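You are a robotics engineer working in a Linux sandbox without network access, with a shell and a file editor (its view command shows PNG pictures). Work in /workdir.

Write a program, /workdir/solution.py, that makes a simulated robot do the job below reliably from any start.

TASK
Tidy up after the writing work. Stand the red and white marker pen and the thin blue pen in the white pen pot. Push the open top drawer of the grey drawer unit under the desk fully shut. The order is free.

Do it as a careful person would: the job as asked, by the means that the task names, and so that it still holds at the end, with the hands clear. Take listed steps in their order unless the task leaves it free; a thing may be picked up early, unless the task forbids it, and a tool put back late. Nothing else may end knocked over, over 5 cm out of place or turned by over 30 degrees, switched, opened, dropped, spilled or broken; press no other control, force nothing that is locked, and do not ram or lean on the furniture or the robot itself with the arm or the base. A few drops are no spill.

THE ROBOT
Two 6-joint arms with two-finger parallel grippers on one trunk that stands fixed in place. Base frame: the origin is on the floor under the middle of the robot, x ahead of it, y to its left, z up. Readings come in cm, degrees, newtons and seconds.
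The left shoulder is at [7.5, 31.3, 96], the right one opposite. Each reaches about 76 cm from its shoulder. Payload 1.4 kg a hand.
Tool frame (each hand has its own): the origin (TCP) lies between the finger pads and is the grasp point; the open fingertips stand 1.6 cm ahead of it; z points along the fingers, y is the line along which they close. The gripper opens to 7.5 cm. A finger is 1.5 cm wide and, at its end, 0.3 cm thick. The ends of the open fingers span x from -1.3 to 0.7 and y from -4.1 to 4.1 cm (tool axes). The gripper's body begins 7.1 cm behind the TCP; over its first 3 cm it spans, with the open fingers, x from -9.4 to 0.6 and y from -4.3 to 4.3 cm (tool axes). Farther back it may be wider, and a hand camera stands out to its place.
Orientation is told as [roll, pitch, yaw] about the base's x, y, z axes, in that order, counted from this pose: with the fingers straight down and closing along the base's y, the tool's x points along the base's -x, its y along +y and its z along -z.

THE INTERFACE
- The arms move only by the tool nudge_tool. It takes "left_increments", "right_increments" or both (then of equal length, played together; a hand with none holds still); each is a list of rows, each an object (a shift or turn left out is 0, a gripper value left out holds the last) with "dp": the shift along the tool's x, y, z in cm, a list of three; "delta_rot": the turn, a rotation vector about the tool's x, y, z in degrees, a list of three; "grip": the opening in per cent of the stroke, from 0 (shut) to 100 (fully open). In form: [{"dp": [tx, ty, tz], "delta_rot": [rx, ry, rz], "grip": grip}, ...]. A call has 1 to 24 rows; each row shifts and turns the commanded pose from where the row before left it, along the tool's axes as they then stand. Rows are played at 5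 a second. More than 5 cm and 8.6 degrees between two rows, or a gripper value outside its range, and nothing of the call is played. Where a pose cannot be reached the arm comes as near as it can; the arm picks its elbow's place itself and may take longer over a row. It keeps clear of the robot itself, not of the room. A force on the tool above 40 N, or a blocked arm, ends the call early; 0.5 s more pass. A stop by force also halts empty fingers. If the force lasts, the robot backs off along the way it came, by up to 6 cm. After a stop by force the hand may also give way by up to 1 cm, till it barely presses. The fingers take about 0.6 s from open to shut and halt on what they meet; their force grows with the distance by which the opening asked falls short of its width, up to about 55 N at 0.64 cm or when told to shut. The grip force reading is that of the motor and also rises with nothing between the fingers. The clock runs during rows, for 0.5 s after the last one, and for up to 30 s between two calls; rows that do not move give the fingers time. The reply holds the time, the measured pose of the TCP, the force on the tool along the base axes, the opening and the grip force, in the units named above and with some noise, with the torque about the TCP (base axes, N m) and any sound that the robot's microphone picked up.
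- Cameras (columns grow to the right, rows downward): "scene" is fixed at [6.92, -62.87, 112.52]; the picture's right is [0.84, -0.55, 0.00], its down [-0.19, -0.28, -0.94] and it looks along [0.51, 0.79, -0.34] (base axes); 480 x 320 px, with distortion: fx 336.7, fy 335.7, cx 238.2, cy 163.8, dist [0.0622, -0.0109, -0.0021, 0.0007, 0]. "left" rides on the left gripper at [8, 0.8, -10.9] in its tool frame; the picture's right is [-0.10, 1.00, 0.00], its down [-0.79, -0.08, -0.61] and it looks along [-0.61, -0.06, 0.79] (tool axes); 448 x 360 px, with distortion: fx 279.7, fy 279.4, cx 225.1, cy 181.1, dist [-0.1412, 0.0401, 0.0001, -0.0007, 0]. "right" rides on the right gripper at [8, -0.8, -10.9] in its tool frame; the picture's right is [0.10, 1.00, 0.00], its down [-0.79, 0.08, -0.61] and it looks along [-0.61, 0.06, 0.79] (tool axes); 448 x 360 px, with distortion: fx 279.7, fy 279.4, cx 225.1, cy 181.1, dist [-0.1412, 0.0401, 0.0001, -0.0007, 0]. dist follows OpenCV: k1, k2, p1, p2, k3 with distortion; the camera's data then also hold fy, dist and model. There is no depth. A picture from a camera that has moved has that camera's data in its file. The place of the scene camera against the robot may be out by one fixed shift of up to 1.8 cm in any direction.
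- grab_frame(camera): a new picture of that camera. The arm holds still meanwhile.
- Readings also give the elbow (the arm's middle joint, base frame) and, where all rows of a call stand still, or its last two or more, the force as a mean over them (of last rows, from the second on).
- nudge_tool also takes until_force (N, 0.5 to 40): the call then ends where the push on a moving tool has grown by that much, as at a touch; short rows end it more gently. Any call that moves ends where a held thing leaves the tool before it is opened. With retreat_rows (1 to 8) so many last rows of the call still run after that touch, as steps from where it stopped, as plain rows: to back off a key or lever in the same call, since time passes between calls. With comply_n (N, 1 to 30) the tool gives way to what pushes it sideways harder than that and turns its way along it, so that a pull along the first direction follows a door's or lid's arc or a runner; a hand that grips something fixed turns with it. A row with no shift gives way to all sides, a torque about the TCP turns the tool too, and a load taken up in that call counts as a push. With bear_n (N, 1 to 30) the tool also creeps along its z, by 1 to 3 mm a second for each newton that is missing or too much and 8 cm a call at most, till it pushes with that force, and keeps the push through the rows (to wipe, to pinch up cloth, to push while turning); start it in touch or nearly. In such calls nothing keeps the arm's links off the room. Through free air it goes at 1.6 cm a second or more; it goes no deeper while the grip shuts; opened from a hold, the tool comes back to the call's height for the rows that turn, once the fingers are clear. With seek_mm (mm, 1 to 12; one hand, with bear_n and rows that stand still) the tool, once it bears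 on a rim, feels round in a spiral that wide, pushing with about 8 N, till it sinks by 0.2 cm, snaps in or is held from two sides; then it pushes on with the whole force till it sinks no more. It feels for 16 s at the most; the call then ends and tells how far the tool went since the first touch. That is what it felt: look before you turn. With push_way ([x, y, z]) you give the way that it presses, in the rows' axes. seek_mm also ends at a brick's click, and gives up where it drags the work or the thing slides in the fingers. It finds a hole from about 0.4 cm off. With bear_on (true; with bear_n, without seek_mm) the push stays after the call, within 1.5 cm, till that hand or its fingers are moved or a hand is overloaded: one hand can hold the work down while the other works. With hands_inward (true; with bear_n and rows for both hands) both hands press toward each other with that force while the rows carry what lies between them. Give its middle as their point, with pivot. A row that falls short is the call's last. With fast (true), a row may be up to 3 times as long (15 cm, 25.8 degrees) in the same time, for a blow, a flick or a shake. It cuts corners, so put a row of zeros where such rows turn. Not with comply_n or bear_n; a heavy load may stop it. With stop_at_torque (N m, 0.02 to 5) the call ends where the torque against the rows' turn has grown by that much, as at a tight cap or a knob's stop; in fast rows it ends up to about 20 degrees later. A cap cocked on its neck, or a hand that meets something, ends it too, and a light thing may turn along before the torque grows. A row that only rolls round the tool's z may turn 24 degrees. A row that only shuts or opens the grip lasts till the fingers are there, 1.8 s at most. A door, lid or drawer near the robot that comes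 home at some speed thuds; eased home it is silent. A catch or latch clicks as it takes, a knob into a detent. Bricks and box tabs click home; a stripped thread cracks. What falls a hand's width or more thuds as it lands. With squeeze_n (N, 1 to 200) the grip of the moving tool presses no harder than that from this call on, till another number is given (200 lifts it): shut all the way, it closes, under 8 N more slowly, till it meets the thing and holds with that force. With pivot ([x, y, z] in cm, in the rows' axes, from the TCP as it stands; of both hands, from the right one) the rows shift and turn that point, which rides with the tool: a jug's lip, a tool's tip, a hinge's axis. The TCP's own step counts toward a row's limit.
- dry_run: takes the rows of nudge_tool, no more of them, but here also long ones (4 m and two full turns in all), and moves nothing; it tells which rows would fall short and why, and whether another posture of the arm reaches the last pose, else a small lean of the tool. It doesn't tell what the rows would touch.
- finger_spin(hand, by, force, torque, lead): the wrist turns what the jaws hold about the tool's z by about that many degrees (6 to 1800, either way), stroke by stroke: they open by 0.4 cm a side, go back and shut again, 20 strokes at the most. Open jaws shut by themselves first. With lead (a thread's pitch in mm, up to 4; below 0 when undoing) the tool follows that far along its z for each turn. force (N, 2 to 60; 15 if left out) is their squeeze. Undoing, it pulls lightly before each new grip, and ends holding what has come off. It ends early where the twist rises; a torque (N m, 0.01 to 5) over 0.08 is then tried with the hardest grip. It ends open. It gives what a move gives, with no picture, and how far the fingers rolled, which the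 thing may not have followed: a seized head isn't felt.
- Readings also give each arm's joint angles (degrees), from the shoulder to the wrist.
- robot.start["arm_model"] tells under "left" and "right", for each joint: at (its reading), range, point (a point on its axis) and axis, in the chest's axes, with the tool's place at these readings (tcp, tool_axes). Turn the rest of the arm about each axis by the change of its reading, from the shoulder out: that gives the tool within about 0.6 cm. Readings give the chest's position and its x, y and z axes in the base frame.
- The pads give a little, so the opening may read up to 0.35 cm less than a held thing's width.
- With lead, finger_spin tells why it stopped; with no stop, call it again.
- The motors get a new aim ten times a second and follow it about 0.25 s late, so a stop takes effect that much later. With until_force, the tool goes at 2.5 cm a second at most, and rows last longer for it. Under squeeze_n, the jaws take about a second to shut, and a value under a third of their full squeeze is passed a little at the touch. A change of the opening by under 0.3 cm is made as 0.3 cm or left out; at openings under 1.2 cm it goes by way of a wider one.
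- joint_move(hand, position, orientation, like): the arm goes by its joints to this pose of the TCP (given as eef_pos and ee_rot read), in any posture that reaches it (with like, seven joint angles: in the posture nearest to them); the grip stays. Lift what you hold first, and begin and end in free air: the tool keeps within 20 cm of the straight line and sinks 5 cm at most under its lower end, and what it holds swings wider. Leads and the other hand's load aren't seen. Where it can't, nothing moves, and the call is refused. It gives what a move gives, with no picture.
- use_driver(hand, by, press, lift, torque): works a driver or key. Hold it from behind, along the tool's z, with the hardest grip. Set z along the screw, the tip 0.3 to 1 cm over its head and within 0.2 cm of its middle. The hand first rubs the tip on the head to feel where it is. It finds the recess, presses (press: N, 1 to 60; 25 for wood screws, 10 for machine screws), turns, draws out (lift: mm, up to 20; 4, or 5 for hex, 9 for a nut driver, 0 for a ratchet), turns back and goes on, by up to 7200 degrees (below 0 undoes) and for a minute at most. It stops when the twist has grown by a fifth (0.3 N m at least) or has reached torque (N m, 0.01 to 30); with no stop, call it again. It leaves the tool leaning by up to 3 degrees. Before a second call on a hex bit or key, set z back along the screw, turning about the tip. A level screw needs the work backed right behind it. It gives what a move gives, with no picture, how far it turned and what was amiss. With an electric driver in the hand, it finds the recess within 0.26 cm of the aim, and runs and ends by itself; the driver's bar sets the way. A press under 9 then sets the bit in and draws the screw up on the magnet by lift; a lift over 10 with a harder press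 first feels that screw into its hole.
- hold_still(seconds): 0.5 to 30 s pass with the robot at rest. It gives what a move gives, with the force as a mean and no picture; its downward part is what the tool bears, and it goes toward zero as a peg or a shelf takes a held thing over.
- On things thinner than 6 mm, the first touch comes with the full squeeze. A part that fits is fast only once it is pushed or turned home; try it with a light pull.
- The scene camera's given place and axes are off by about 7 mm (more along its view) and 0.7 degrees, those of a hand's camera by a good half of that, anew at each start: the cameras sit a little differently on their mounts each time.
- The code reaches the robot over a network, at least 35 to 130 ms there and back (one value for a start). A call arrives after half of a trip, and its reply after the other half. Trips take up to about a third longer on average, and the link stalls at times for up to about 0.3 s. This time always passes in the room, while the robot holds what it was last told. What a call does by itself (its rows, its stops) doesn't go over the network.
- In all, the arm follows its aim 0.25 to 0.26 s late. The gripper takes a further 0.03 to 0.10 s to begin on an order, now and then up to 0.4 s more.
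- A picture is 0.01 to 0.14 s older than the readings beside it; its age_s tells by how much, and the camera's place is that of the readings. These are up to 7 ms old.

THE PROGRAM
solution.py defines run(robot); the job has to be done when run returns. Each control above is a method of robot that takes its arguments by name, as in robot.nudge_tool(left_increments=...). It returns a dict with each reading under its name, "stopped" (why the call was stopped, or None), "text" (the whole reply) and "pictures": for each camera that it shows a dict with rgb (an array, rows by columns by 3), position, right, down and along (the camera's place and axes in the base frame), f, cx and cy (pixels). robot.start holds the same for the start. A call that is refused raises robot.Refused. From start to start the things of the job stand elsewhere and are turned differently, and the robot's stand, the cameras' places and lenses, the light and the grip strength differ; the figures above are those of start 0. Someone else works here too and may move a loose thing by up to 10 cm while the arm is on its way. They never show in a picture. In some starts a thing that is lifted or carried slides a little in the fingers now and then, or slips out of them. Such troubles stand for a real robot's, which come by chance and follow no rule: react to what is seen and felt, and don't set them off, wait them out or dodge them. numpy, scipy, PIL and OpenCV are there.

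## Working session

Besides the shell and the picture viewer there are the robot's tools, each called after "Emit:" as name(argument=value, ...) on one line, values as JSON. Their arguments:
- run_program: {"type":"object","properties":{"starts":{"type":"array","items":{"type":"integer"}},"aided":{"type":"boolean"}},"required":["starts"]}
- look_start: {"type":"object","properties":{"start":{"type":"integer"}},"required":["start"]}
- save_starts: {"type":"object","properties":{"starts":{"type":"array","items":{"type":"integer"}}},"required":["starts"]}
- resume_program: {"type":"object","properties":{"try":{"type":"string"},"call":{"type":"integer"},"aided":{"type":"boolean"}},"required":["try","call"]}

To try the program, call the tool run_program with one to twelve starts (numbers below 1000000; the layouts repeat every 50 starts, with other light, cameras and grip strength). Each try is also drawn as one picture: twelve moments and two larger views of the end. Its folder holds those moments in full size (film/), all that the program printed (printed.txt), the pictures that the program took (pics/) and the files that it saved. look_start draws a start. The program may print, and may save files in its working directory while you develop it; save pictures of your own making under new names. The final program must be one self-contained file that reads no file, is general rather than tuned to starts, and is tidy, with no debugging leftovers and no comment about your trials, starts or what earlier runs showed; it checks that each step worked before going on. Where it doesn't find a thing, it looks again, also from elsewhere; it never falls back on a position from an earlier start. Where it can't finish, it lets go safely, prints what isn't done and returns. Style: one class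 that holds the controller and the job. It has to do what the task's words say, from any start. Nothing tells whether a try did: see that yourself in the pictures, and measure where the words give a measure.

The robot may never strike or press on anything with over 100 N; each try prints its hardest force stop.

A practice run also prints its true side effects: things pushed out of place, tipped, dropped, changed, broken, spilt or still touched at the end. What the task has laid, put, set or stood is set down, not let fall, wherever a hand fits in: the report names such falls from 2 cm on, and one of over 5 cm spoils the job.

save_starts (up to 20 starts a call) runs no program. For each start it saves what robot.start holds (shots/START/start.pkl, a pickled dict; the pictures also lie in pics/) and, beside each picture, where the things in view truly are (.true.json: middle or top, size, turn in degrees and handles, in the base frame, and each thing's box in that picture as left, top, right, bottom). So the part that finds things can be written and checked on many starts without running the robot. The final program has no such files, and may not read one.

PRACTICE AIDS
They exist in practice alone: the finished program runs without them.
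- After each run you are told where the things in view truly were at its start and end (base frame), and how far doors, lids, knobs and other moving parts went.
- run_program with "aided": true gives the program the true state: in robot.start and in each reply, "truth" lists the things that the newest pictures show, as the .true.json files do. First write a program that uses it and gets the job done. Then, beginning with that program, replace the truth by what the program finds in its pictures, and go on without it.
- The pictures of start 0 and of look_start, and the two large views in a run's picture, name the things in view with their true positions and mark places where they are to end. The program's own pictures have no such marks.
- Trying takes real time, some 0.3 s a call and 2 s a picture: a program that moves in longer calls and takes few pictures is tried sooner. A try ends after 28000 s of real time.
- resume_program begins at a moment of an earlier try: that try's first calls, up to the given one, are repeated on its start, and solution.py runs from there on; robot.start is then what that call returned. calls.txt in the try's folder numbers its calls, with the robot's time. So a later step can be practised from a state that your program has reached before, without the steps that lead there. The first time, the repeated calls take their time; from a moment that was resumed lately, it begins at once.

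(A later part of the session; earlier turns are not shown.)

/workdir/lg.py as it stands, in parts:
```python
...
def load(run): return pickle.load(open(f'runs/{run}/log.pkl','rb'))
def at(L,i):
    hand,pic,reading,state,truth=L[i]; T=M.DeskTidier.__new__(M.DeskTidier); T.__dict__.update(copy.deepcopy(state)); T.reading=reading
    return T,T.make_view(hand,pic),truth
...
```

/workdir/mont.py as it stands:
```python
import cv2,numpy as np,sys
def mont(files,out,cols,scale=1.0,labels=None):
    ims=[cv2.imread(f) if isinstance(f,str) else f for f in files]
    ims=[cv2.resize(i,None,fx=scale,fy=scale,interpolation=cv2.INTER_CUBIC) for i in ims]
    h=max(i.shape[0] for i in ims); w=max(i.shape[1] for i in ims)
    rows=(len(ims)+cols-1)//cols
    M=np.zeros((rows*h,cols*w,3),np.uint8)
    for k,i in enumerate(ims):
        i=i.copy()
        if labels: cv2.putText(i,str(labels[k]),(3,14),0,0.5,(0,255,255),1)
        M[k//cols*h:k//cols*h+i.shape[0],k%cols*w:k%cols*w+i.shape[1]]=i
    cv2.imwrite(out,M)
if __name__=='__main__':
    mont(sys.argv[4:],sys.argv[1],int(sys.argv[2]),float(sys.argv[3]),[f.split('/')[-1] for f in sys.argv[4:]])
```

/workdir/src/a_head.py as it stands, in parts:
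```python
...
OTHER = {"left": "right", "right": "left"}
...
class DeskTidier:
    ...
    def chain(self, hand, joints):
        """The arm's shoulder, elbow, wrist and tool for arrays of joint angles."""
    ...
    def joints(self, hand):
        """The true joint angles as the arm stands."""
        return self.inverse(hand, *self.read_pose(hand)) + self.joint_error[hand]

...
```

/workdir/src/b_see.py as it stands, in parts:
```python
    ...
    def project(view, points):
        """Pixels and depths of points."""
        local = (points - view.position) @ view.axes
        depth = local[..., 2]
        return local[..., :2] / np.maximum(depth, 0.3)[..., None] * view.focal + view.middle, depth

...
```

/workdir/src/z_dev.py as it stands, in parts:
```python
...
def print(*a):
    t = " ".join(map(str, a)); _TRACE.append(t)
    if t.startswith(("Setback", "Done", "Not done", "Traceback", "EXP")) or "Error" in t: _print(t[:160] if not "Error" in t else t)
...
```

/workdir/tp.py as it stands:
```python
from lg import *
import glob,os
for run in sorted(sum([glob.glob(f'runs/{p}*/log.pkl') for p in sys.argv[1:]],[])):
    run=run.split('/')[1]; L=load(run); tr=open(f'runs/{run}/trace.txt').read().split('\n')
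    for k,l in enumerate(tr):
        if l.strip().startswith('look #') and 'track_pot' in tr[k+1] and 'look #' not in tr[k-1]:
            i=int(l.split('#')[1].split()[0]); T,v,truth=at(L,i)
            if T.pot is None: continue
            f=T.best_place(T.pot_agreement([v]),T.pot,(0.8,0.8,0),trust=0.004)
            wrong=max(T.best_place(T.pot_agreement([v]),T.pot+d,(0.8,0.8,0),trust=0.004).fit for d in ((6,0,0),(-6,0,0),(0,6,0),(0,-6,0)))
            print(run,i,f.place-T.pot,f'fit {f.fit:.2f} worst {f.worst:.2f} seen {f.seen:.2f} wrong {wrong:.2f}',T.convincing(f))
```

```bash
cd /workdir; sed -n '/pick_up (marker)/,$p' runs/016_start18/trace.txt | cut -c1-210 | grep -v "^       {" | sed -n '8,110p'
```

```text
   settle: trim [ 0.1  1.1  0.2 -0.1 -0.5  0. ] tcp [58.6 33.6 80.6] off [-0.1 -0.   0. ] F [-12.1, -0.9, 0.1] gap 4.64 gf 0.0
   look #15 left
   still_lies: False [ 56.3  30.   76.1 231.4] TRUE [64.8, 29.5, 76.9] -126.0
Setback: the marker is no longer between the fingers.
[129] >> pick_up (marker)
   plan_grip: (left,[ -1.    1.  -10.    5.4   0. ],0.19)
   look #16 left
   look #17 right
   track_pot: [65.2 15.4 76.1] TRUE [65.5, 13.8, 80.9] -82.0
   find_lying: marker 1 {place=[ 64.5  30.4  76.1 232.6] fit=0.72 worst=0.61 seen=0.73}
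   track_lying: [ 64.5  30.4  76.1 232.6] TRUE [64.8, 29.5, 76.9] -126.0
[132] >> pick_up (marker)
   plan_grip: (left,[  1.   -1.   25.  -10.8   0. ],0.81)
   look #18 left
   look #19 right
   track_pot: [65.3 15.2 76.1] TRUE [65.5, 13.8, 80.9] -82.0
   find_lying: marker 1 {place=[ 64.6  30.7  76.1 234.1] fit=1.08 worst=0.75 seen=1.00}
   track_lying: [ 64.6  30.7  76.1 234. ] TRUE [64.8, 29.5, 76.9] -126.0
   settle: trim [ 0.2  1.5 -0.6  0.4 -0.8 -0.5] tcp [61.1 26.9 80.8] off [ 0.1 -0.   0.1] F [-5.3, 0.9, 1.7] gap 4.64 gf 0.0
   look #20 left
   still_lies: True [ 64.6  30.7  76.1 234. ] TRUE [64.8, 29.5, 76.9] -126.0
   touch_down: 0.18 tcp [61.2 26.7 78.2] off [-0.2  0.1  0.4] F [-8.1, 1.1, 3.0] gap 4.64 gf 0.7
   set_fingers: tcp [61.4 26.7 78.1] off [0.  0.1 0.4] F [-6.3, 1.0, 2.2] gap 2.84 gf 0.1
   set_fingers: tcp [61.6 26.6 78. ] off [0.2 0.1 0.3] F [-5.4, 1.0, 1.2] gap 2.23 gf 0.1
   set_fingers: tcp [61.6 26.7 77.8] off [0.2 0.1 1.4] F [-13.5, 0.9, 7.8] gap 1.74 gf 19.1
   set_fingers: tcp [61.8 26.7 77.9] off [0.5 0.1 1.4] F [-7.4, 0.0, 5.9] gap 1.68 gf 49.6
[155] >> stand_in_pot ()
   insertion cost 4.1 short 0.0 up [ 0.  13.8 55.3] joints [-27.4  58.1  39.2  57.8  50.6 109.8]
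   settle: trim [-0.   0.8 -0.6  0.4  0.1  0.1] tcp [ 63.8  17.5 100.2] off [0.  0.  0.2] F [-5.6, 4.9, -1.9] gap 1.68 gf 49.9
   look #21 right
   track_pot: [65.4 15.1 76.1] TRUE [65.5, 13.8, 80.9] -82.0
   measure_held: True dtip [1.  0.  0.4] swing 2 middle [64.7 17.4 95.7] up [-1.5 12.3 55.6] TRUE [65.0, 16.2, 95.2] 86.0
   settle: trim [-0.1 -0.7 -0.4  0.6  0.2 -0.7] tcp [63.3 16.5 98.2] off [ 0.  -0.   0.1] F [6.9, -3.8, 0.0] gap 1.68 gf 50.5
   look #22 right
   track_pot: [65.5 15.1 76.1] TRUE [65.5, 13.8, 80.9] -82.0
   touch_down: 1.20 tcp [63.8 15.8 89.9] off [0.1 0.1 0.3] F [-3.7, 2.6, -1.7] gap 1.68 gf 49.6
   look #23 right
   track_pot: [65.7 15.5 76.1] TRUE [65.5, 13.8, 80.9] -82.0
Setback: the marker did not go down into the pot.
   plan_relay: {cost=2.79 place=[52.5 18.  76.1 90. ] grip=[ 1. -1. 25.  0.  0.]}
[186] >> lay_down ()
   settle: trim [ 0.3  0.8 -0.1  0.2 -1.   0. ] tcp [52.5 23.1 82.1] off [-0.   0.   0.1] F [-0.8, -0.1, 0.1] gap 1.65 gf 50.4
   touch_down: 0.05 tcp [52.7 23.2 77.9] off [0.2 0.1 0.5] F [0.8, -0.8, 2.7] gap 1.65 gf 49.8
[210] >> let_go ()
   set_fingers: tcp [52.7 23.2 77.8] off [0.2 0.1 0.4] F [-0.2, -0.6, 1.3] gap 3.36 gf 0.0
[216] >> pick_up (marker)
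   plan_grip: (left,[ -1.   1. -10.   0.   0.],0.00)
   look #24 left
   look #25 right
   track_pot: [65.  14.6 76.1] TRUE [65.5, 13.8, 80.9] -82.0
   find_lying: marker 1 {place=[52.4 18.1 76.1 88.1] fit=0.71 worst=0.54 seen=0.64}
   track_lying: [52.4 18.1 76.1 88. ] TRUE [53.0, 17.7, 77.0] 89.0
   settle: trim [-0.1  0.5  1.  -0.5 -0.2 -0.2] tcp [52.2 14.  80.3] off [-0.   0.1 -0.1] F [-6.5, 3.1, -0.1] gap 4.67 gf 0.1
   look #26 left
   still_lies: True [52.4 18.1 76.1 88. ] TRUE [53.0, 17.7, 77.0] 89.0
   touch_down: -0.02 tcp [52.3 13.9 77.7] off [ 0.1 -0.   0.6] F [3.4, -2.4, 3.4] gap 4.67 gf 0.4
   set_fingers: tcp [52.2 13.9 77.7] off [-0.1  0.   0.6] F [1.5, -1.2, 4.3] gap 2.87 gf 0.7
   set_fingers: tcp [52.2 13.9 77.7] off [-0.1  0.   0.6] F [4.4, -1.5, 4.3] gap 1.59 gf 19.3
   set_fingers: tcp [52.1 13.9 77.7] off [-0.1  0.   0.6] F [1.5, -0.4, 3.5] gap 1.57 gf 50.3
[233] >> stand_in_pot ()
   insertion cost 1.8 short 0.0 up [13.8 -0.  55.3] joints [-19.   36.3  95.7 -37.7  19.   -1.4]
   settle: trim [0. 0. 0. 0. 0. 0.] tcp [67.1 14.6 99.3] off [ 0.1 -0.   0.1] F [5.0, -0.5, -0.2] gap 1.57 gf 50.2
   look #27 right
   track_pot: [65.4 15.4 76.1] TRUE [65.5, 13.8, 80.9] -82.0
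   measure_held: True dtip [-0.6  0.  -0.1] swing 1 middle [66.9 14.7 95.6] up [14.8 -1.1 55. ] TRUE [67.1, 14.0, 94.5] 170.0
   settle: trim [ 0.2  0.8  0.1 -0.1 -0.1 -0.6] tcp [67.2 15.4 97.5] off [ 0.  -0.1  0. ] F [-1.7, -0.3, 3.0] gap 1.57 gf 50.1
   look #28 right
   track_pot: [65.4 15.2 76.1] TRUE [65.5, 13.8, 80.9] -82.0
   touch_down: -0.44 tcp [66.3 15.7 87.7] off [0.1 0.2 0.2] F [-4.1, 1.3, 4.2] gap 1.57 gf 50.5
   look #29 right
   track_pot: [65.5 15.2 76.1] TRUE [65.5, 13.8, 80.9] -82.0
[259] >> let_go ()
   set_fingers: tcp [66.2 15.6 87.6] off [0.1 0.1 0. ] F [-0.6, 0.3, 1.9] gap 3.36 gf 0.1
[269] >> inspect_pot ()
   look #30 left
   look #31 right
   track_pot: [65.2 15.1 76.1] TRUE [65.5, 13.8, 80.9] -82.0
   find_lying: marker 2 None
   find_standing: marker {place=[ 0.1  1.   3.   0.7 -1. ] fit=0.47 worst=0.48 seen=1.00} TRUE [67.2, 14.4, 83.0] 167.0
[276] >> pick_up (blue pen)
   plan_grip: (left,[ 1. -1. 25. -4.  0.],0.36)
   look #32 left
   look #33 right
   track_pot: [65.1 14.5 76.1] TRUE [65.5, 13.8, 80.9] -82.0
   find_lying: blue pen 1 {place=[ 60.9   2.9  76.1 190.5] fit=0.99 worst=0.73 seen=1.00}
   track_lying: [ 60.9   2.9  76.1 190.5] TRUE [60.9, 2.4, 76.5] -169.0
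   settle: trim [ 0.1  1.1 -0.5  0.4 -0.7 -0.2] tcp [55.9  2.3 80.4] off [-0.1 -0.  -0.2] F [-6.1, 4.4, 0.7] gap 3.8 gf 0.0
   look #34 left
   still_lies: True [ 60.9   2.9  76.1 190.5] TRUE [60.9, 2.4, 76.5] -169.0
   touch_down: 0.15 tcp [56.1  2.1 78. ] off [0.1 0.  0.4] F [-1.1, 0.4, 3.9] gap 3.8 gf 0.2
   set_fingers: tcp [55.9  2.4 78. ] off [-0.1  0.2  0.4] F [-7.6, 5.0, 3.0] gap 2.0 gf 0.6
   set_fingers: tcp [56.1  2.3 78. ] off [0.1 0.2 0.3] F [1.0, 0.2, 2.8] gap 0.81 gf 31.5
   set_fingers: tcp [56.1  2.3 78. ] off [0.1 0.2 0.3] F [0.9, -0.5, 2.5] gap 0.81 gf 31.3
[309] >> stand_in_pot ()
   insertion cost 1.9 short 0.0 up [-6.   3.5 56.6] joints [-32.9  63.6  35.5  58.9  64.4 106.6]
   settle: trim [0. 0. 0. 0. 0. 0.] tcp [ 62.2  13.7 100.2] off [ 0. -0. -0.] F [3.9, -4.9, 0.9] gap 0.81 gf 31.1
   look #35 right
   track_pot: [65.5 15.3 76.1] TRUE [65.5, 13.8, 80.9] -82.0
   measure_held: True dtip [0.5 0.  0.7] swing 2 middle [63.9 14.9 95.5] up [-7.3  2.1 56.5] TRUE [64.1, 13.6, 95.1] 143.0
   settle: trim [ 0.3  0.6 -1.9  2.  -0.9 -1. ] tcp [62.2 14.4 98.9] off [-0.1  0.1 -0.1] F [-3.6, 4.3, -2.3] gap 0.81 gf 30.5
   look #36 right
   track_pot: [65.7 15.6 76.1] TRUE [65.5, 13.8, 80.9] -82.0
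   touch_down: 0.14 tcp [63.1 13.9 88.6] off [ 0.3 -0.1  0.5] F [4.3, -2.5, -0.7] gap 0.81 gf 30.6
```

View /workdir/runs/016_start18/film.png

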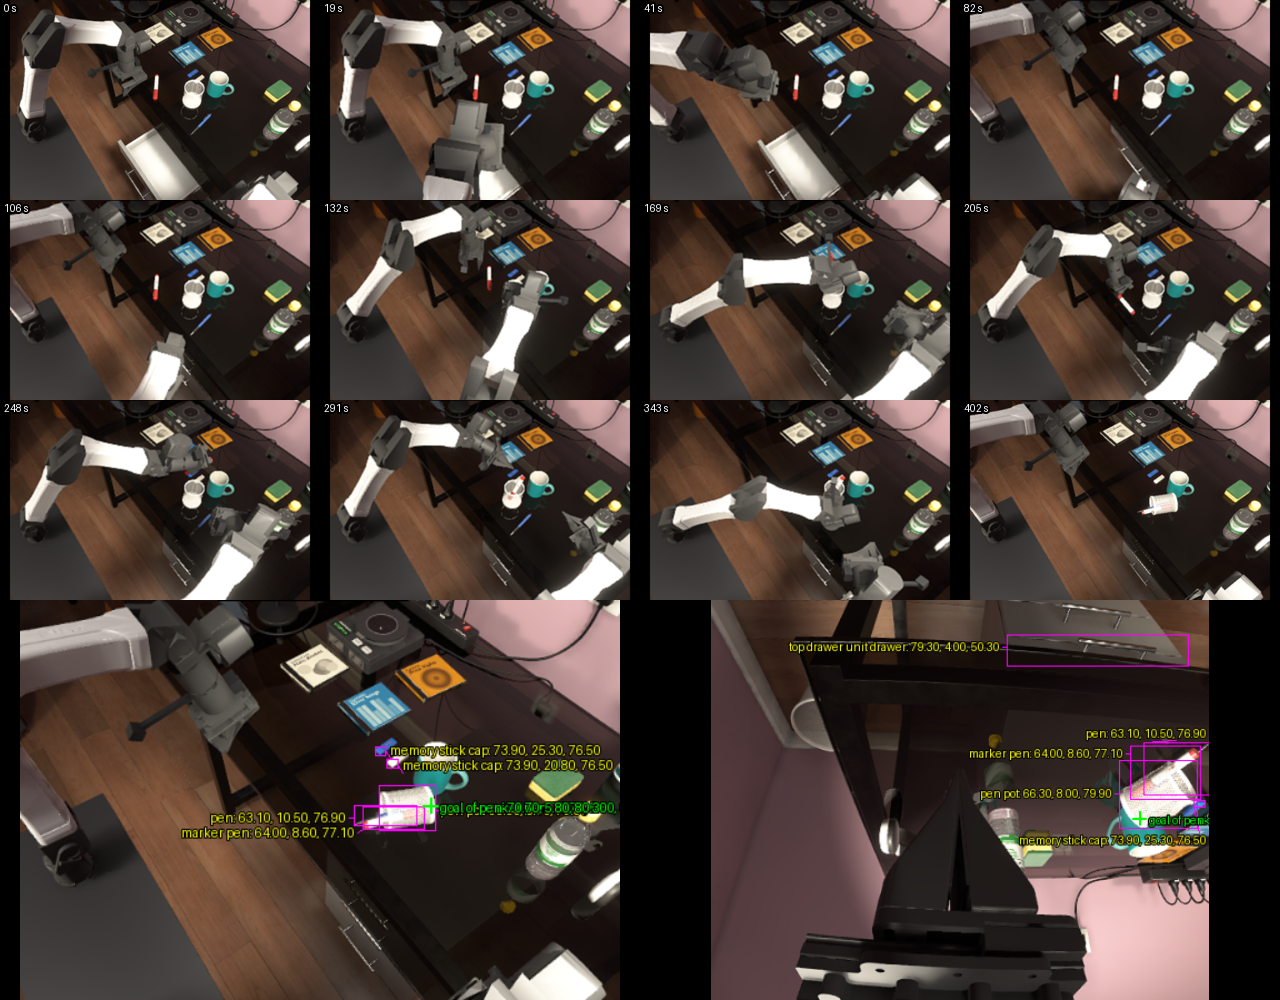

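```bash
cd /workdir; sed -n '/look #36/,$p' runs/016_start18/trace.txt | cut -c1-240 | head -70
```

```text
   look #36 right
   track_pot: [65.7 15.6 76.1] TRUE [65.5, 13.8, 80.9] -82.0
   touch_down: 0.14 tcp [63.1 13.9 88.6] off [ 0.3 -0.1  0.5] F [4.3, -2.5, -0.7] gap 0.81 gf 30.6
   look #37 right
   track_pot: None TRUE [65.5, 13.8, 80.9] -82.0
Setback: the blue pen did not go down into the pot.
[347] >> search ()
   look #38 right
   look #39 right
   send right 14 rows {} -> a pose was out of reach tcp [ 44.5  -5.7 101.6] off [0. 0. 0.] F [-9.7, -4.7, -5.4] gap 0.0 gf 38.6 joints [23.8 30.1 61.6 64.4 25.2 -6.1]
Setback: the right arm was stopped: a pose was out of reach.
[361] >> search ()
   anchor: right set() tcp [ 44.5  -5.8 101.7] off [ 0.  -0.1  0. ] F [0.8, 0.2, 1.1] gap 0.0 gf 38.7
   look #40 right
   look #41 right
   send right 14 rows {} -> a pose was out of reach tcp [ 45.9  -5.8 100.6] off [0. 0. 0.] F [-6.5, -1.7, -3.9] gap 0.0 gf 39.0 joints [22.5 34.1 57.9 65.3 26.5 -5.4]
Setback: the right arm was stopped: a pose was out of reach.
   plan_relay: {cost=0.23 place=[ 62.5  12.   76.1 135. ] grip=[ 1. -1. 25.  0.  0.]}
[373] >> lay_down ()
   anchor: right set() tcp [ 46.   -5.9 100.6] off [ 0. -0.  0.] F [-0.3, -0.9, 0.3] gap 0.0 gf 38.0
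   settle: trim [ 0.3  0.2  0.5 -0.4 -0.7 -0.6] tcp [58.9 15.7 81.9] off [-0.1  0.2 -0.1] F [1.7, -0.9, -0.4] gap 0.81 gf 31.3
   touch_down: 1.43 tcp [59.6 15.4 79.4] off [ 0.6 -0.1  0.5] F [-4.6, 0.5, 0.5] gap 0.81 gf 30.5
[390] >> let_go ()
   set_fingers: tcp [59.  15.6 79.2] off [0.  0.1 0.4] F [-1.6, 0.3, 0.6] gap 2.52 gf 0.0
Not done: the marker is not seen in the pot; the blue pen is not seen in the pot.
```

```bash
cd /workdir; python3 tp.py 016_start18 016_start15 016_start20; python3 lg.py 016_start18 35 36 37; sed -n '/pick_up (blue pen)/,$p' runs/016_start15/trace.txt | cut -c1-200 | grep -v "^       {" | sed -n '/stand_in_pot/,$p' | head -48
```

```text
016_start15 16 [-0.12 -0.06  0.  ] fit 0.96 worst 0.83 seen 1.00 wrong 0.61 True
016_start15 17 [-0.01 -0.07  0.  ] fit 0.94 worst 0.71 seen 1.00 wrong 0.60 True
016_start15 18 [-0.    0.06  0.  ] fit 0.97 worst 0.96 seen 0.67 wrong 0.59 True
016_start15 27 [-0.28 -0.22  0.  ] fit 0.95 worst 0.64 seen 1.00 wrong 0.64 True
016_start15 28 [-0.32 -0.02  0.  ] fit 0.93 worst 0.54 seen 1.00 wrong 0.55 True
016_start15 29 [0.35 0.04 0.  ] fit 0.96 worst 0.78 seen 1.00 wrong 0.55 True
016_start15 30 [ 0.02 -0.02  0.  ] fit 0.95 worst 0.69 seen 1.00 wrong 0.56 True
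016_start15 31 [-0.23  0.23  0.  ] fit 0.88 worst 0.66 seen 0.83 wrong 0.64 True
016_start18 21 [ 0.09 -0.15  0.  ] fit 0.93 worst 0.54 seen 1.00 wrong 0.71 True
016_start18 22 [0.11 0.04 0.  ] fit 0.91 worst 0.56 seen 1.00 wrong 0.72 True
016_start18 23 [0.22 0.41 0.  ] fit 0.86 worst 0.07 seen 1.00 wrong 0.70 True
016_start18 27 [0.41 0.84 0.  ] fit 0.97 worst 0.90 seen 1.00 wrong 0.66 True
016_start18 28 [-0.06 -0.27  0.  ] fit 0.94 worst 0.71 seen 1.00 wrong 0.69 True
016_start18 29 [0.13 0.02 0.  ] fit 0.93 worst 0.96 seen 0.83 wrong 0.68 True
016_start18 35 [0.37 0.86 0.  ] fit 0.91 worst 0.71 seen 1.00 wrong 0.70 True
016_start18 36 [0.19 0.25 0.  ] fit 0.88 worst 0.59 seen 0.83 wrong 0.71 True
016_start18 37 [0.35 0.26 0.  ] fit 0.76 worst 0.46 seen 0.83 wrong 0.67 False
016_start20 16 [ 0.08 -0.7   0.  ] fit 0.95 worst 0.71 seen 1.00 wrong 0.65 True
016_start20 17 [ 0.16 -0.15  0.  ] fit 0.93 worst 0.67 seen 1.00 wrong 0.65 True
016_start20 18 [-0.03  0.06  0.  ] fit 0.87 worst 0.96 seen 0.67 wrong 0.66 True
016_start20 28 [-2.03  0.26  0.  ] fit 0.58 worst 0.02 seen 1.00 wrong 0.95 False
016_start20 32 [-0.07  0.05  0.  ] fit 0.96 worst 0.89 seen 1.00 wrong 0.60 True
016_start20 33 [-0.03  0.01  0.  ] fit 0.95 worst 0.77 seen 1.00 wrong 0.63 True
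016_start20 34 [-0.09 -0.06  0.  ] fit 0.95 worst 0.79 seen 1.00 wrong 0.63 True
[246] >> stand_in_pot ()
   insertion cost 2.3 short 0.0 up [-0.  0. 57.] joints [29.4 57.2 41.6 11.3  0.5 -0.2]
   settle: trim [ 0.1  1.6 -1.9  0.4 -0.2  0.2] tcp [67.2  4.7 99.9] off [ 0.  -0.  -0.3] F [-9.8, -5.6, -1.7] gap 0.86 gf 46.1
   look #27 left
   track_pot: [69.7  6.1 76.2] TRUE [69.2, 6.1, 80.9] 115.0
   measure_held: True dtip [0.6 0.  0.1] swing 0 middle [68.3  5.3 94.8] up [ 0.2  0.3 57. ] TRUE [67.6, 5.4, 94.8] 6.0
   settle: trim [ 0.1 -0.8  0.1 -0.3 -0.2  0.7] tcp [66.   4.4 99.5] off [ 0.1 -0.   0.1] F [6.1, 3.4, -0.3] gap 0.86 gf 46.2
Setback: the blue pen did not go down into the pot.
[269] >> stand_in_pot ()
   insertion cost 3.1 short 0.0 up [-6.  -3.5 56.6] joints [ 20.   61.3  37.2   9.2  37.8 -14.6]
   settle: trim [-0.2  1.  -0.6 -0.1  0.3 -0. ] tcp [ 67.7   2.5 100.4] off [-0.1  0.1 -0.1] F [-5.0, -1.4, -0.2] gap 0.86 gf 46.3
   look #28 left
   track_pot: [69.4  6.1 76.2] TRUE [69.2, 6.1, 80.9] 115.0
   measure_held: True dtip [0.8 0.  0.2] swing 0 middle [68.9  3.9 95.2] up [-5.7 -3.2 56.6] TRUE [67.8, 4.3, 95.6] 33.0
   settle: trim [-0.3 -1.   0.8 -1.1  0.5  0.6] tcp [67.5  2.3 99.3] off [ 0.  -0.1 -0.2] F [4.7, 2.5, -0.6] gap 0.86 gf 46.2
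Setback: the blue pen did not go down into the pot.
[284] >> stand_in_pot ()
   insertion cost 3.6 short 0.0 up [-6.  -3.5 56.6] joints [ 39.1  58.7  41.8   6.7 -36.9  14.2]
   settle: trim [ 0.1 -0.  -0.1 -0.  -0.2  0.6] tcp [ 65.2   6.3 100.7] off [ 0. -0.  0.] F [5.1, 2.9, 0.6] gap 0.86 gf 46.5
   look #29 left
   track_pot: [69.8  6.1 76.2] TRUE [69.2, 6.1, 80.9] 115.0
   measure_held: True dtip [0.7 0.  0.1] swing 0 middle [67.   6.6 95.7] up [-6.2 -3.5 56.6] TRUE [66.4, 6.6, 95.9] 22.0
   settle: trim [ 0.2  1.1 -0.6  0.4 -0.4  1. ] tcp [65.1  6.5 99.1] off [ 0. -0.  0.] F [0.0, -0.4, 1.1] gap 0.86 gf 46.0
   look #30 left
   track_pot: [69.8  6.1 76.2] TRUE [69.2, 6.1, 80.9] 115.0
   touch_down: -0.40 tcp [65.9  7.2 87.9] off [-0.1  0.1  0.2] F [-2.8, -2.5, 1.8] gap 0.86 gf 46.1
   look #31 left
   track_pot: [69.6  6.4 76.2] TRUE [69.2, 6.1, 80.9] 115.0
[302] >> let_go ()
   set_fingers: tcp [65.9  7.2 87.7] off [-0.1  0.  -0.1] F [-2.0, -1.2, 0.9] gap 2.47 gf 0.1
[310] >> inspect_pot ()
   look #32 left
   look #33 right
   track_pot: [69.9  5.9 76.2] TRUE [69.2, 6.1, 80.9] 115.0
   find_lying: marker 2 None
   find_lying: blue pen 2 None
   find_standing: marker {place=[ 0.3 -1.6  0.1 -0.5  1. ] fit=0.68 worst=0.68 seen=0.86} TRUE [69.2, 5.7, 83.2] -46.0
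   find_standing: blue pen {place=[ 2.   3.3 -2.7 -0.7 -1. ] fit=0.59 worst=0.45 seen=1.00} TRUE [68.1, 6.6, 82.4] 44.0
Done: both pens stand in the pot, the drawer is shut.
```

View /workdir/v/l.png

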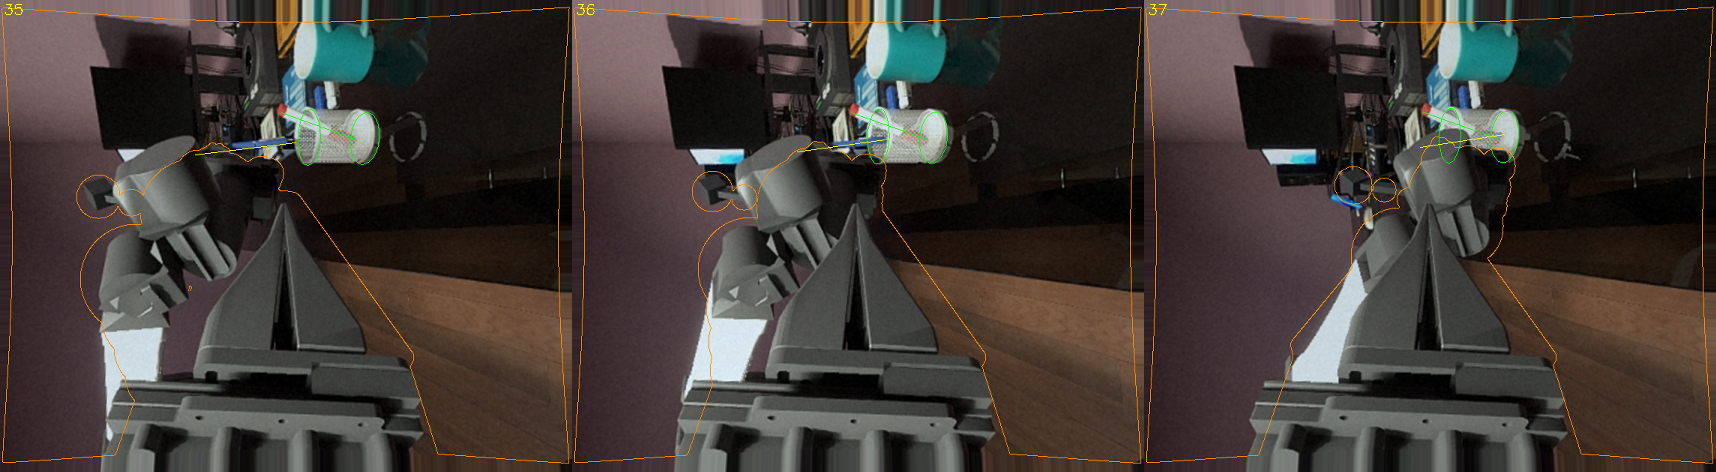

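```bash
cd /workdir; sed -n '/pick_up (blue pen)/,$p' runs/016_start20/trace.txt | cut -c1-200 | grep -v "^       {" | grep -v "set_fingers\|find_lying: blue pen 1" | head -64
cat > arm.py <<'EOF'
from lg import *
import glob
rg=np.random.default_rng(int(sys.argv[1])); ims=[]; lab=[]
runs=sorted(glob.glob('runs/01[156]*/log.pkl')); rg.shuffle(runs)
for r in runs:
    run=r.split('/')[1]; L=load(run); c=[i for i in range(12,len(L)) if L[i][3]['held'] and L[i][3]['held'].hand!=L[i][0]]
    for i in rg.permutation(c):
        T,v,_=at(L,i); o=M.OTHER[v.hand]; a=T.chain(o,T.joints(o)); p,d=T.project(v,np.array([a.wrist,a.bend]))
        if d.min()>5 and (p[:,0]>70).all() and (p[:,0]<690).all() and (p[:,1]>70).all() and (p[:,1]<400).all():
            im=np.uint8(255*(v.rgb[...,::-1]/255.)**.6); hid=~np.isinf(v.free); im[cv2.Canny(hid.astype(np.uint8)*255,50,100)>0]=(0,140,255)
            def pl(X,c): q,_=T.project(v,np.array(X)); cv2.polylines(im,[np.int32(q)],False,c,1)
            pl([a.elbow,a.bend,a.wrist,a.wrist+10*a.axes[:,2]],(0,255,0)); pl([a.wrist,a.wrist-8*a.under],(255,0,255))
            x,y=np.int32(p.mean(0)); x=np.clip(x-190,0,762-380); y=np.clip(y-170,0,630-340); ims.append(im[y:y+340,x:x+380]); lab.append(f'{run} {i}'); break
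    if len(ims)==12: break
mont(ims,'v/l.png',4,1.1,lab)
EOF
python3 arm.py 1
```

```text
[169] >> pick_up (blue pen)
   plan_grip: (right,[-1. -1. 35.  0.  0.],0.64)
   look #21 right
   look #22 left
   track_pot: [56.8  7.6 76.1] TRUE [57.3, 8.1, 80.9] 66.0
   track_lying: [ 55.   -8.8  76.1 232.8] TRUE [58.1, -5.4, 76.5] 54.0
[181] >> pick_up (blue pen)
   plan_grip: (right,[ 1. -1. 35.  0.  0.],0.64)
   look #23 right
   look #24 left
   track_pot: [57.1  7.7 76.1] TRUE [57.3, 8.1, 80.9] 66.0
   track_lying: [58.3 -5.1 76.1 51.3] TRUE [58.1, -5.4, 76.5] 54.0
[188] >> pick_up (blue pen)
   plan_grip: (right,[-1. -1. 25.  0.  0.],0.16)
   look #25 right
   look #26 left
   track_pot: [56.8  7.7 76.1] TRUE [57.3, 8.1, 80.9] 66.0
   track_lying: [57.7 -5.1 76.1 55. ] TRUE [58.1, -5.4, 76.5] 54.0
   settle: trim [ 0.3  0.3 -0.4 -0.   0.  -0.1] tcp [54.8 -9.  80.4] off [-0.1  0.1 -0.2] F [2.8, 0.0, -2.4] gap 3.81 gf 0.0
   look #27 right
   still_lies: True [57.7 -5.1 76.1 55. ] TRUE [58.1, -5.4, 76.5] 54.0
   touch_down: 0.02 tcp [55.1 -8.9 78. ] off [0.3 0.3 0.5] F [-1.3, -1.4, 0.9] gap 3.81 gf 0.1
[210] >> stand_in_pot ()
   insertion cost 4.3 short 0.0 up [-13.8   0.   55.3] joints [ 19.6  57.7  45.9  46.6  59.  108.3]
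   settle: trim [ 0.2  1.2 -1.2  0.7  0.8 -0.1] tcp [ 54.1   4.6 100.3] off [-0.   0.1  0.1] F [4.2, 0.9, 1.2] gap 0.86 gf 54.0
   look #28 left
   track_pot: [55.  11.8 76.1] TRUE [55.7, 12.2, 80.9] 73.0
   measure_held: True dtip [6.8 0.  6.5] swing 48 middle [54.2  9.4 96.3] up [ -2.3 -41.7  38.8] TRUE [54.4, 9.2, 96.5] 87.0
   plan_relay: {cost=2.25 place=[52.1 -6.  76.1 90. ] grip=[-1. -1. 25.  0.  0.]}
[223] >> lay_down ()
   settle: trim [ 0.6  1.  -0.1  2.6 -0.2 -0.2] tcp [ 51.2 -11.   81.4] off [-0.9 -0.1 -0.7] F [-4.9, -1.2, -0.1] gap 0.86 gf 52.8
   touch_down: 0.02 tcp [ 51.5 -10.8  78. ] off [-0.6  0.1  0.5] F [-0.9, -0.5, 3.8] gap 0.86 gf 53.3
[250] >> let_go ()
[255] >> pick_up (blue pen)
   plan_grip: (right,[-1.  1. 20.  0.  0.],0.12)
   look #29 right
   look #30 left
   track_pot: [55.  12.2 76.1] TRUE [55.7, 12.2, 80.9] 73.0
   track_lying: [51.1 -6.3 76.1 89.1] TRUE [51.3, -6.5, 76.6] 87.0
   settle: trim [-0.2  0.7  0.4 -0.4  0.3 -0.2] tcp [ 51.1 -10.7  80.7] off [ 0.   0.1 -0. ] F [-1.5, 0.8, 1.8] gap 3.78 gf 0.0
   look #31 right
   still_lies: True [51.1 -6.3 76.1 89.1] TRUE [51.3, -6.5, 76.6] 87.0
   touch_down: -0.14 tcp [ 51.  -10.8  77.9] off [-0.   0.   0.5] F [-1.1, -1.1, 4.6] gap 3.78 gf 0.0
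[282] >> stand_in_pot ()
   insertion cost 1.4 short 0.0 up [-0. -0. 57.] joints [ 28.5  46.2  59.   15.1  47.4 -23.3]
   settle: trim [ 0.2  0.5 -0.4 -0.4  0.3 -0.5] tcp [ 54.7   8.9 100.3] off [ 0.  -0.1  0.2] F [-10.8, -6.3, -3.2] gap 0.89 gf 54.4
   look #32 left
   track_pot: [54.9 12.3 76.1] TRUE [55.7, 12.2, 80.9] 73.0
   measure_held: True dtip [ 0.7  0.  -0.2] swing 1 middle [55.  10.  95.1] up [-0.6  1.1 57. ] TRUE [55.4, 10.0, 95.5] -11.0
   settle: trim [ 0.1  0.4 -0.5  0.   0.7  0.5] tcp [54.7  9.3 99.6] off [-0.   0.1  0.2] F [3.8, 1.7, 1.2] gap 0.89 gf 53.9
   look #33 left
   track_pot: [54.9 12.3 76.1] TRUE [55.7, 12.2, 80.9] 73.0
   touch_down: -0.67 tcp [54.8  9.4 88.1] off [0.1 0.2 0.4] F [-4.0, -2.6, 0.7] gap 0.89 gf 54.2
   look #34 left
   track_pot: [54.8 12.2 76.1] TRUE [55.7, 12.2, 80.9] 73.0
[308] >> let_go ()
[316] >> inspect_pot ()
   look #35 left
   look #36 right
   track_pot: [55.  12.  76.1] TRUE [55.7, 12.2, 80.9] 73.0
   find_lying: marker 2 None
   find_lying: blue pen 2 None
   find_standing: marker None TRUE [55.4, 12.3, 83.1] 42.0
   find_standing: blue pen {place=[-0.8 -1.  -1.1 -2.7 -1. ] fit=0.69 worst=0.53 seen=0.85} TRUE [54.8, 9.7, 83.4] 72.0
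```

View /workdir/v/l.png

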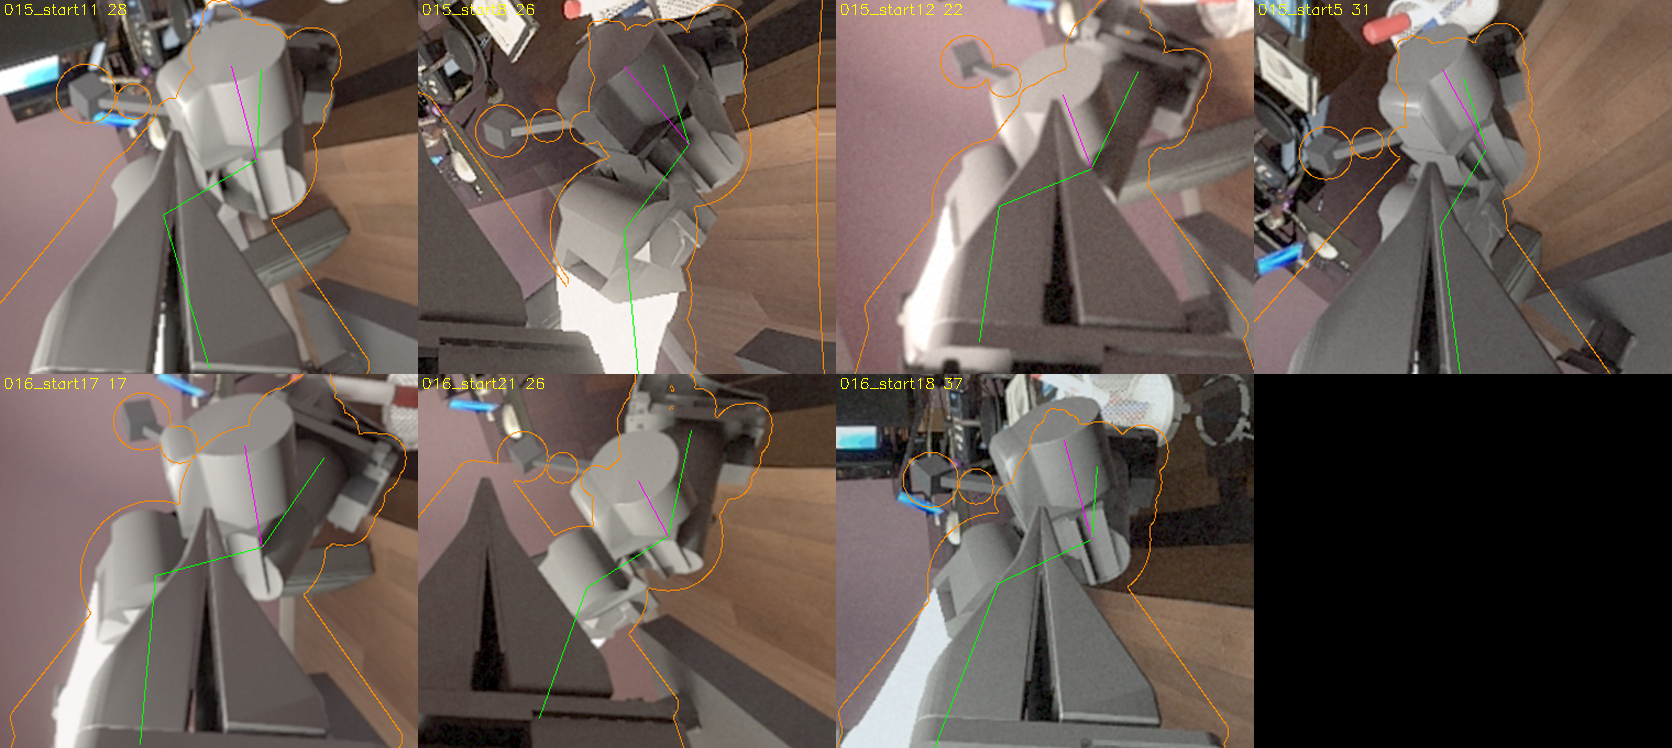

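```bash
cd /workdir; ls runs/016_start20 runs/016_start20/film; awk '$2>196 && $2<226' runs/016_start20/calls.txt; sed -n '/look #27/,/look #28/p' runs/016_start20/trace.txt | cut -c1-200; python3 lg.py 016_start20 26 27 28
```

```text
runs/016_start20:
calls.txt
film
film.png
log.pkl
pics
printed.txt
solution.py
trace.txt

runs/016_start20/film:
00_0s.png
01_21s.png
02_41s.png
03_79s.png
04_103s.png
05_126s.png
06_169s.png
07_204s.png
08_247s.png
09_293s.png
10_349s.png
11_400s.png
91 196.8 s nudge_tool
92 197.5 s nudge_tool
93 198.3 s nudge_tool
94 199.1 s nudge_tool
95 199.1 s grab_frame
96 200.8 s nudge_tool
97 201.8 s nudge_tool
98 202.7 s nudge_tool
99 203.7 s nudge_tool
100 204.8 s nudge_tool
101 206.4 s nudge_tool
102 207.3 s nudge_tool
103 209.5 s nudge_tool
104 212.1 s nudge_tool
105 218.1 s nudge_tool
106 221.9 s nudge_tool
107 222.6 s nudge_tool
108 223.4 s nudge_tool
109 223.4 s grab_frame
   look #27 right
       {place=[57.8 -4.7 76.1 53.6] fit=0.65 worst=0.68 seen=1.00}
   still_lies: True [57.7 -5.1 76.1 55. ] TRUE [58.1, -5.4, 76.5] 54.0
   touch_down: 0.02 tcp [55.1 -8.9 78. ] off [0.3 0.3 0.5] F [-1.3, -1.4, 0.9] gap 3.81 gf 0.1
   set_fingers: tcp [54.9 -8.7 77.9] off [0.1 0.5 0.4] F [-1.0, -0.6, 1.5] gap 2.0 gf 0.4
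   set_fingers: tcp [54.9 -8.7 78. ] off [0.1 0.5 0.5] F [0.0, -0.8, 1.1] gap 0.89 gf 30.0
   set_fingers: tcp [54.9 -8.7 78. ] off [0.1 0.5 0.5] F [-0.3, -0.2, 1.7] gap 0.89 gf 30.6
[210] >> stand_in_pot ()
   insertion cost 4.3 short 0.0 up [-13.8   0.   55.3] joints [ 19.6  57.7  45.9  46.6  59.  108.3]
   settle: trim [ 0.2  1.2 -1.2  0.7  0.8 -0.1] tcp [ 54.1   4.6 100.3] off [-0.   0.1  0.1] F [4.2, 0.9, 1.2] gap 0.86 gf 54.0
   look #28 left
```

View /workdir/v/l.png

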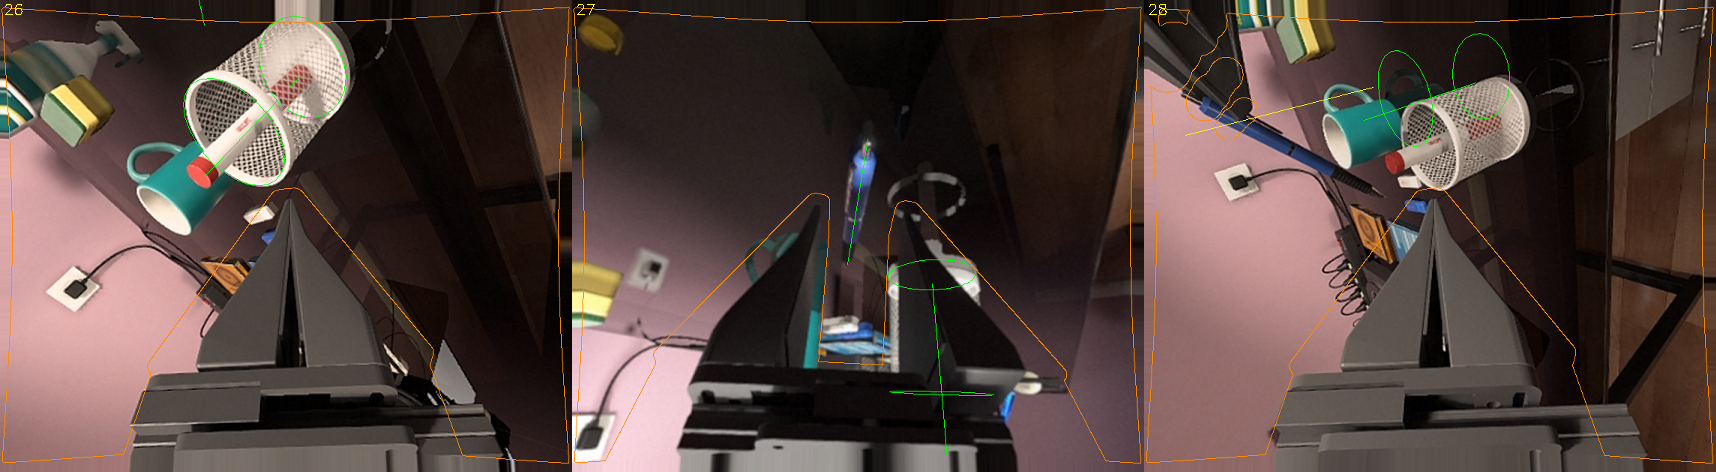

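```bash
cd /workdir; cat > solution.py <<'EOF'
def run(robot):
    s = robot.start
    print(s["clock"], s["right_eef_pos"], s["right_ee_rot"], s["right_finger_gap"], s["right_gripper_force"])
    robot.grab_frame(camera="right"); robot.grab_frame(camera="left")
EOF
```

```text
(no output)
```

Emit:
resume_program(try="016_start20", call=104)

```text
start 20: the program ran to its end; ended at 212 s after 2 calls; force stops 0; side effects: pen is still touched; picture: runs/017_start20/film.png
truly, at the start (base frame, cm): marker pen middle [60.4, 32.2, 76.9], turned 19.0 degrees; pen pot middle [57.3, 8.1, 80.9], turned 66.0 degrees; pen middle [58.1, -5.4, 76.5], turned 54.0 degrees; top drawer unit drawer middle [51.3, 4.0, 50.3], slid to 28.0 (shut 0.0, open 45.5); bench video light middle [36.0, -59.6, 99.7], turned -36.0 degrees; water bottle middle [81.0, -17.0, 86.6], turned -90.0 degrees; lid middle [81.0, -17.0, 97.0], turned -90.0 degrees
truly, at the end (base frame, cm): marker pen middle [57.1, 8.2, 83.1], turned 35.0 degrees; pen pot middle [57.3, 8.1, 80.9], turned 66.0 degrees; pen middle [57.3, -5.8, 79.8], turned 55.0 degrees; top drawer unit drawer middle [79.3, 4.0, 50.3], slid to -0.0 (shut 0.0, open 45.5); water bottle middle [81.0, -17.0, 86.6], turned -90.0 degrees; mug middle [78.0, 10.0, 80.7], turned -70.0 degrees; lid middle [81.0, -17.0, 97.0], turned -90.0 degrees; memory stick cap middle [73.9, 20.8, 76.5], turned -85.0 degrees; memory stick middle [76.2, 21.0, 76.5], turned -85.0 degrees; memory stick cap middle [73.9, 25.3, 76.5], turned -85.0 degrees; headphones middle [90.0, -34.0, 79.7], turned -90.0 degrees; memory stick middle [76.2, 25.5, 76.5], turned -85.0 degrees; sponge middle [99.0, -5.0, 77.6]
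truly, parts that move: top drawer unit drawer slides from 0 (shut) to 455 (open) mm: 280 at the start, -0 to 280 on the way, -0 at the end; middle drawer unit drawer slides from 0 (shut) to 455 (open) mm: 0 at the start, 0 to 0 on the way, 0 at the end; cd case lid turns from 0 (shut) to 175 (open) degrees: -0 at the start, -0 to -0 on the way, -0 at the end; cd case lid turns from 0 (shut) to 175 (open) degrees: -0 at the start, -0 to -0 on the way, -0 at the end; cd stop button slides from 0 (shut) to 2 (open) mm: -0 at the start, -0 to -0 on the way, -0 at the end; cd case lid turns from 0 (shut) to 175 (open) degrees: -0 at the start, -0 to -0 on the way, -0 at the end
212.1 [54.68, -8.59, 83.45] [1.1, -24.5, 52.5] 0.86 53.3
```

Emit:
resume_program(try="016_start20", call=105)

```text
start 20: the program ran to its end; ended at 218 s after 2 calls; force stops 0; side effects: pen is still touched; picture: runs/018_start20/film.png
truly, at the start (base frame, cm): marker pen middle [60.4, 32.2, 76.9], turned 19.0 degrees; pen pot middle [57.3, 8.1, 80.9], turned 66.0 degrees; pen middle [58.1, -5.4, 76.5], turned 54.0 degrees; top drawer unit drawer middle [51.3, 4.0, 50.3], slid to 28.0 (shut 0.0, open 45.5); bench video light middle [36.0, -59.6, 99.7], turned -36.0 degrees; water bottle middle [81.0, -17.0, 86.6], turned -90.0 degrees; lid middle [81.0, -17.0, 97.0], turned -90.0 degrees
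truly, at the end (base frame, cm): marker pen middle [56.4, 10.4, 83.1], turned 34.0 degrees; pen pot middle [56.6, 10.3, 80.9], turned 67.0 degrees; pen middle [55.6, 2.1, 88.7], turned 61.0 degrees; top drawer unit drawer middle [79.3, 4.0, 50.3], slid to -0.0 (shut 0.0, open 45.5); mug middle [78.0, 10.0, 80.7], turned -70.0 degrees; lid middle [81.0, -17.0, 97.0], turned -90.0 degrees; water bottle middle [81.0, -17.0, 86.6], turned -90.0 degrees; memory stick cap middle [73.9, 20.8, 76.5], turned -85.0 degrees; memory stick middle [76.2, 21.0, 76.5], turned -85.0 degrees; memory stick cap middle [73.9, 25.3, 76.5], turned -85.0 degrees; memory stick middle [76.2, 25.5, 76.5], turned -85.0 degrees
truly, parts that move: top drawer unit drawer slides from 0 (shut) to 455 (open) mm: 280 at the start, -0 to 280 on the way, -0 at the end
218.0 [54.15, -1.29, 93.15] [46.1, 12.6, -22.5] 0.86 54.0
```

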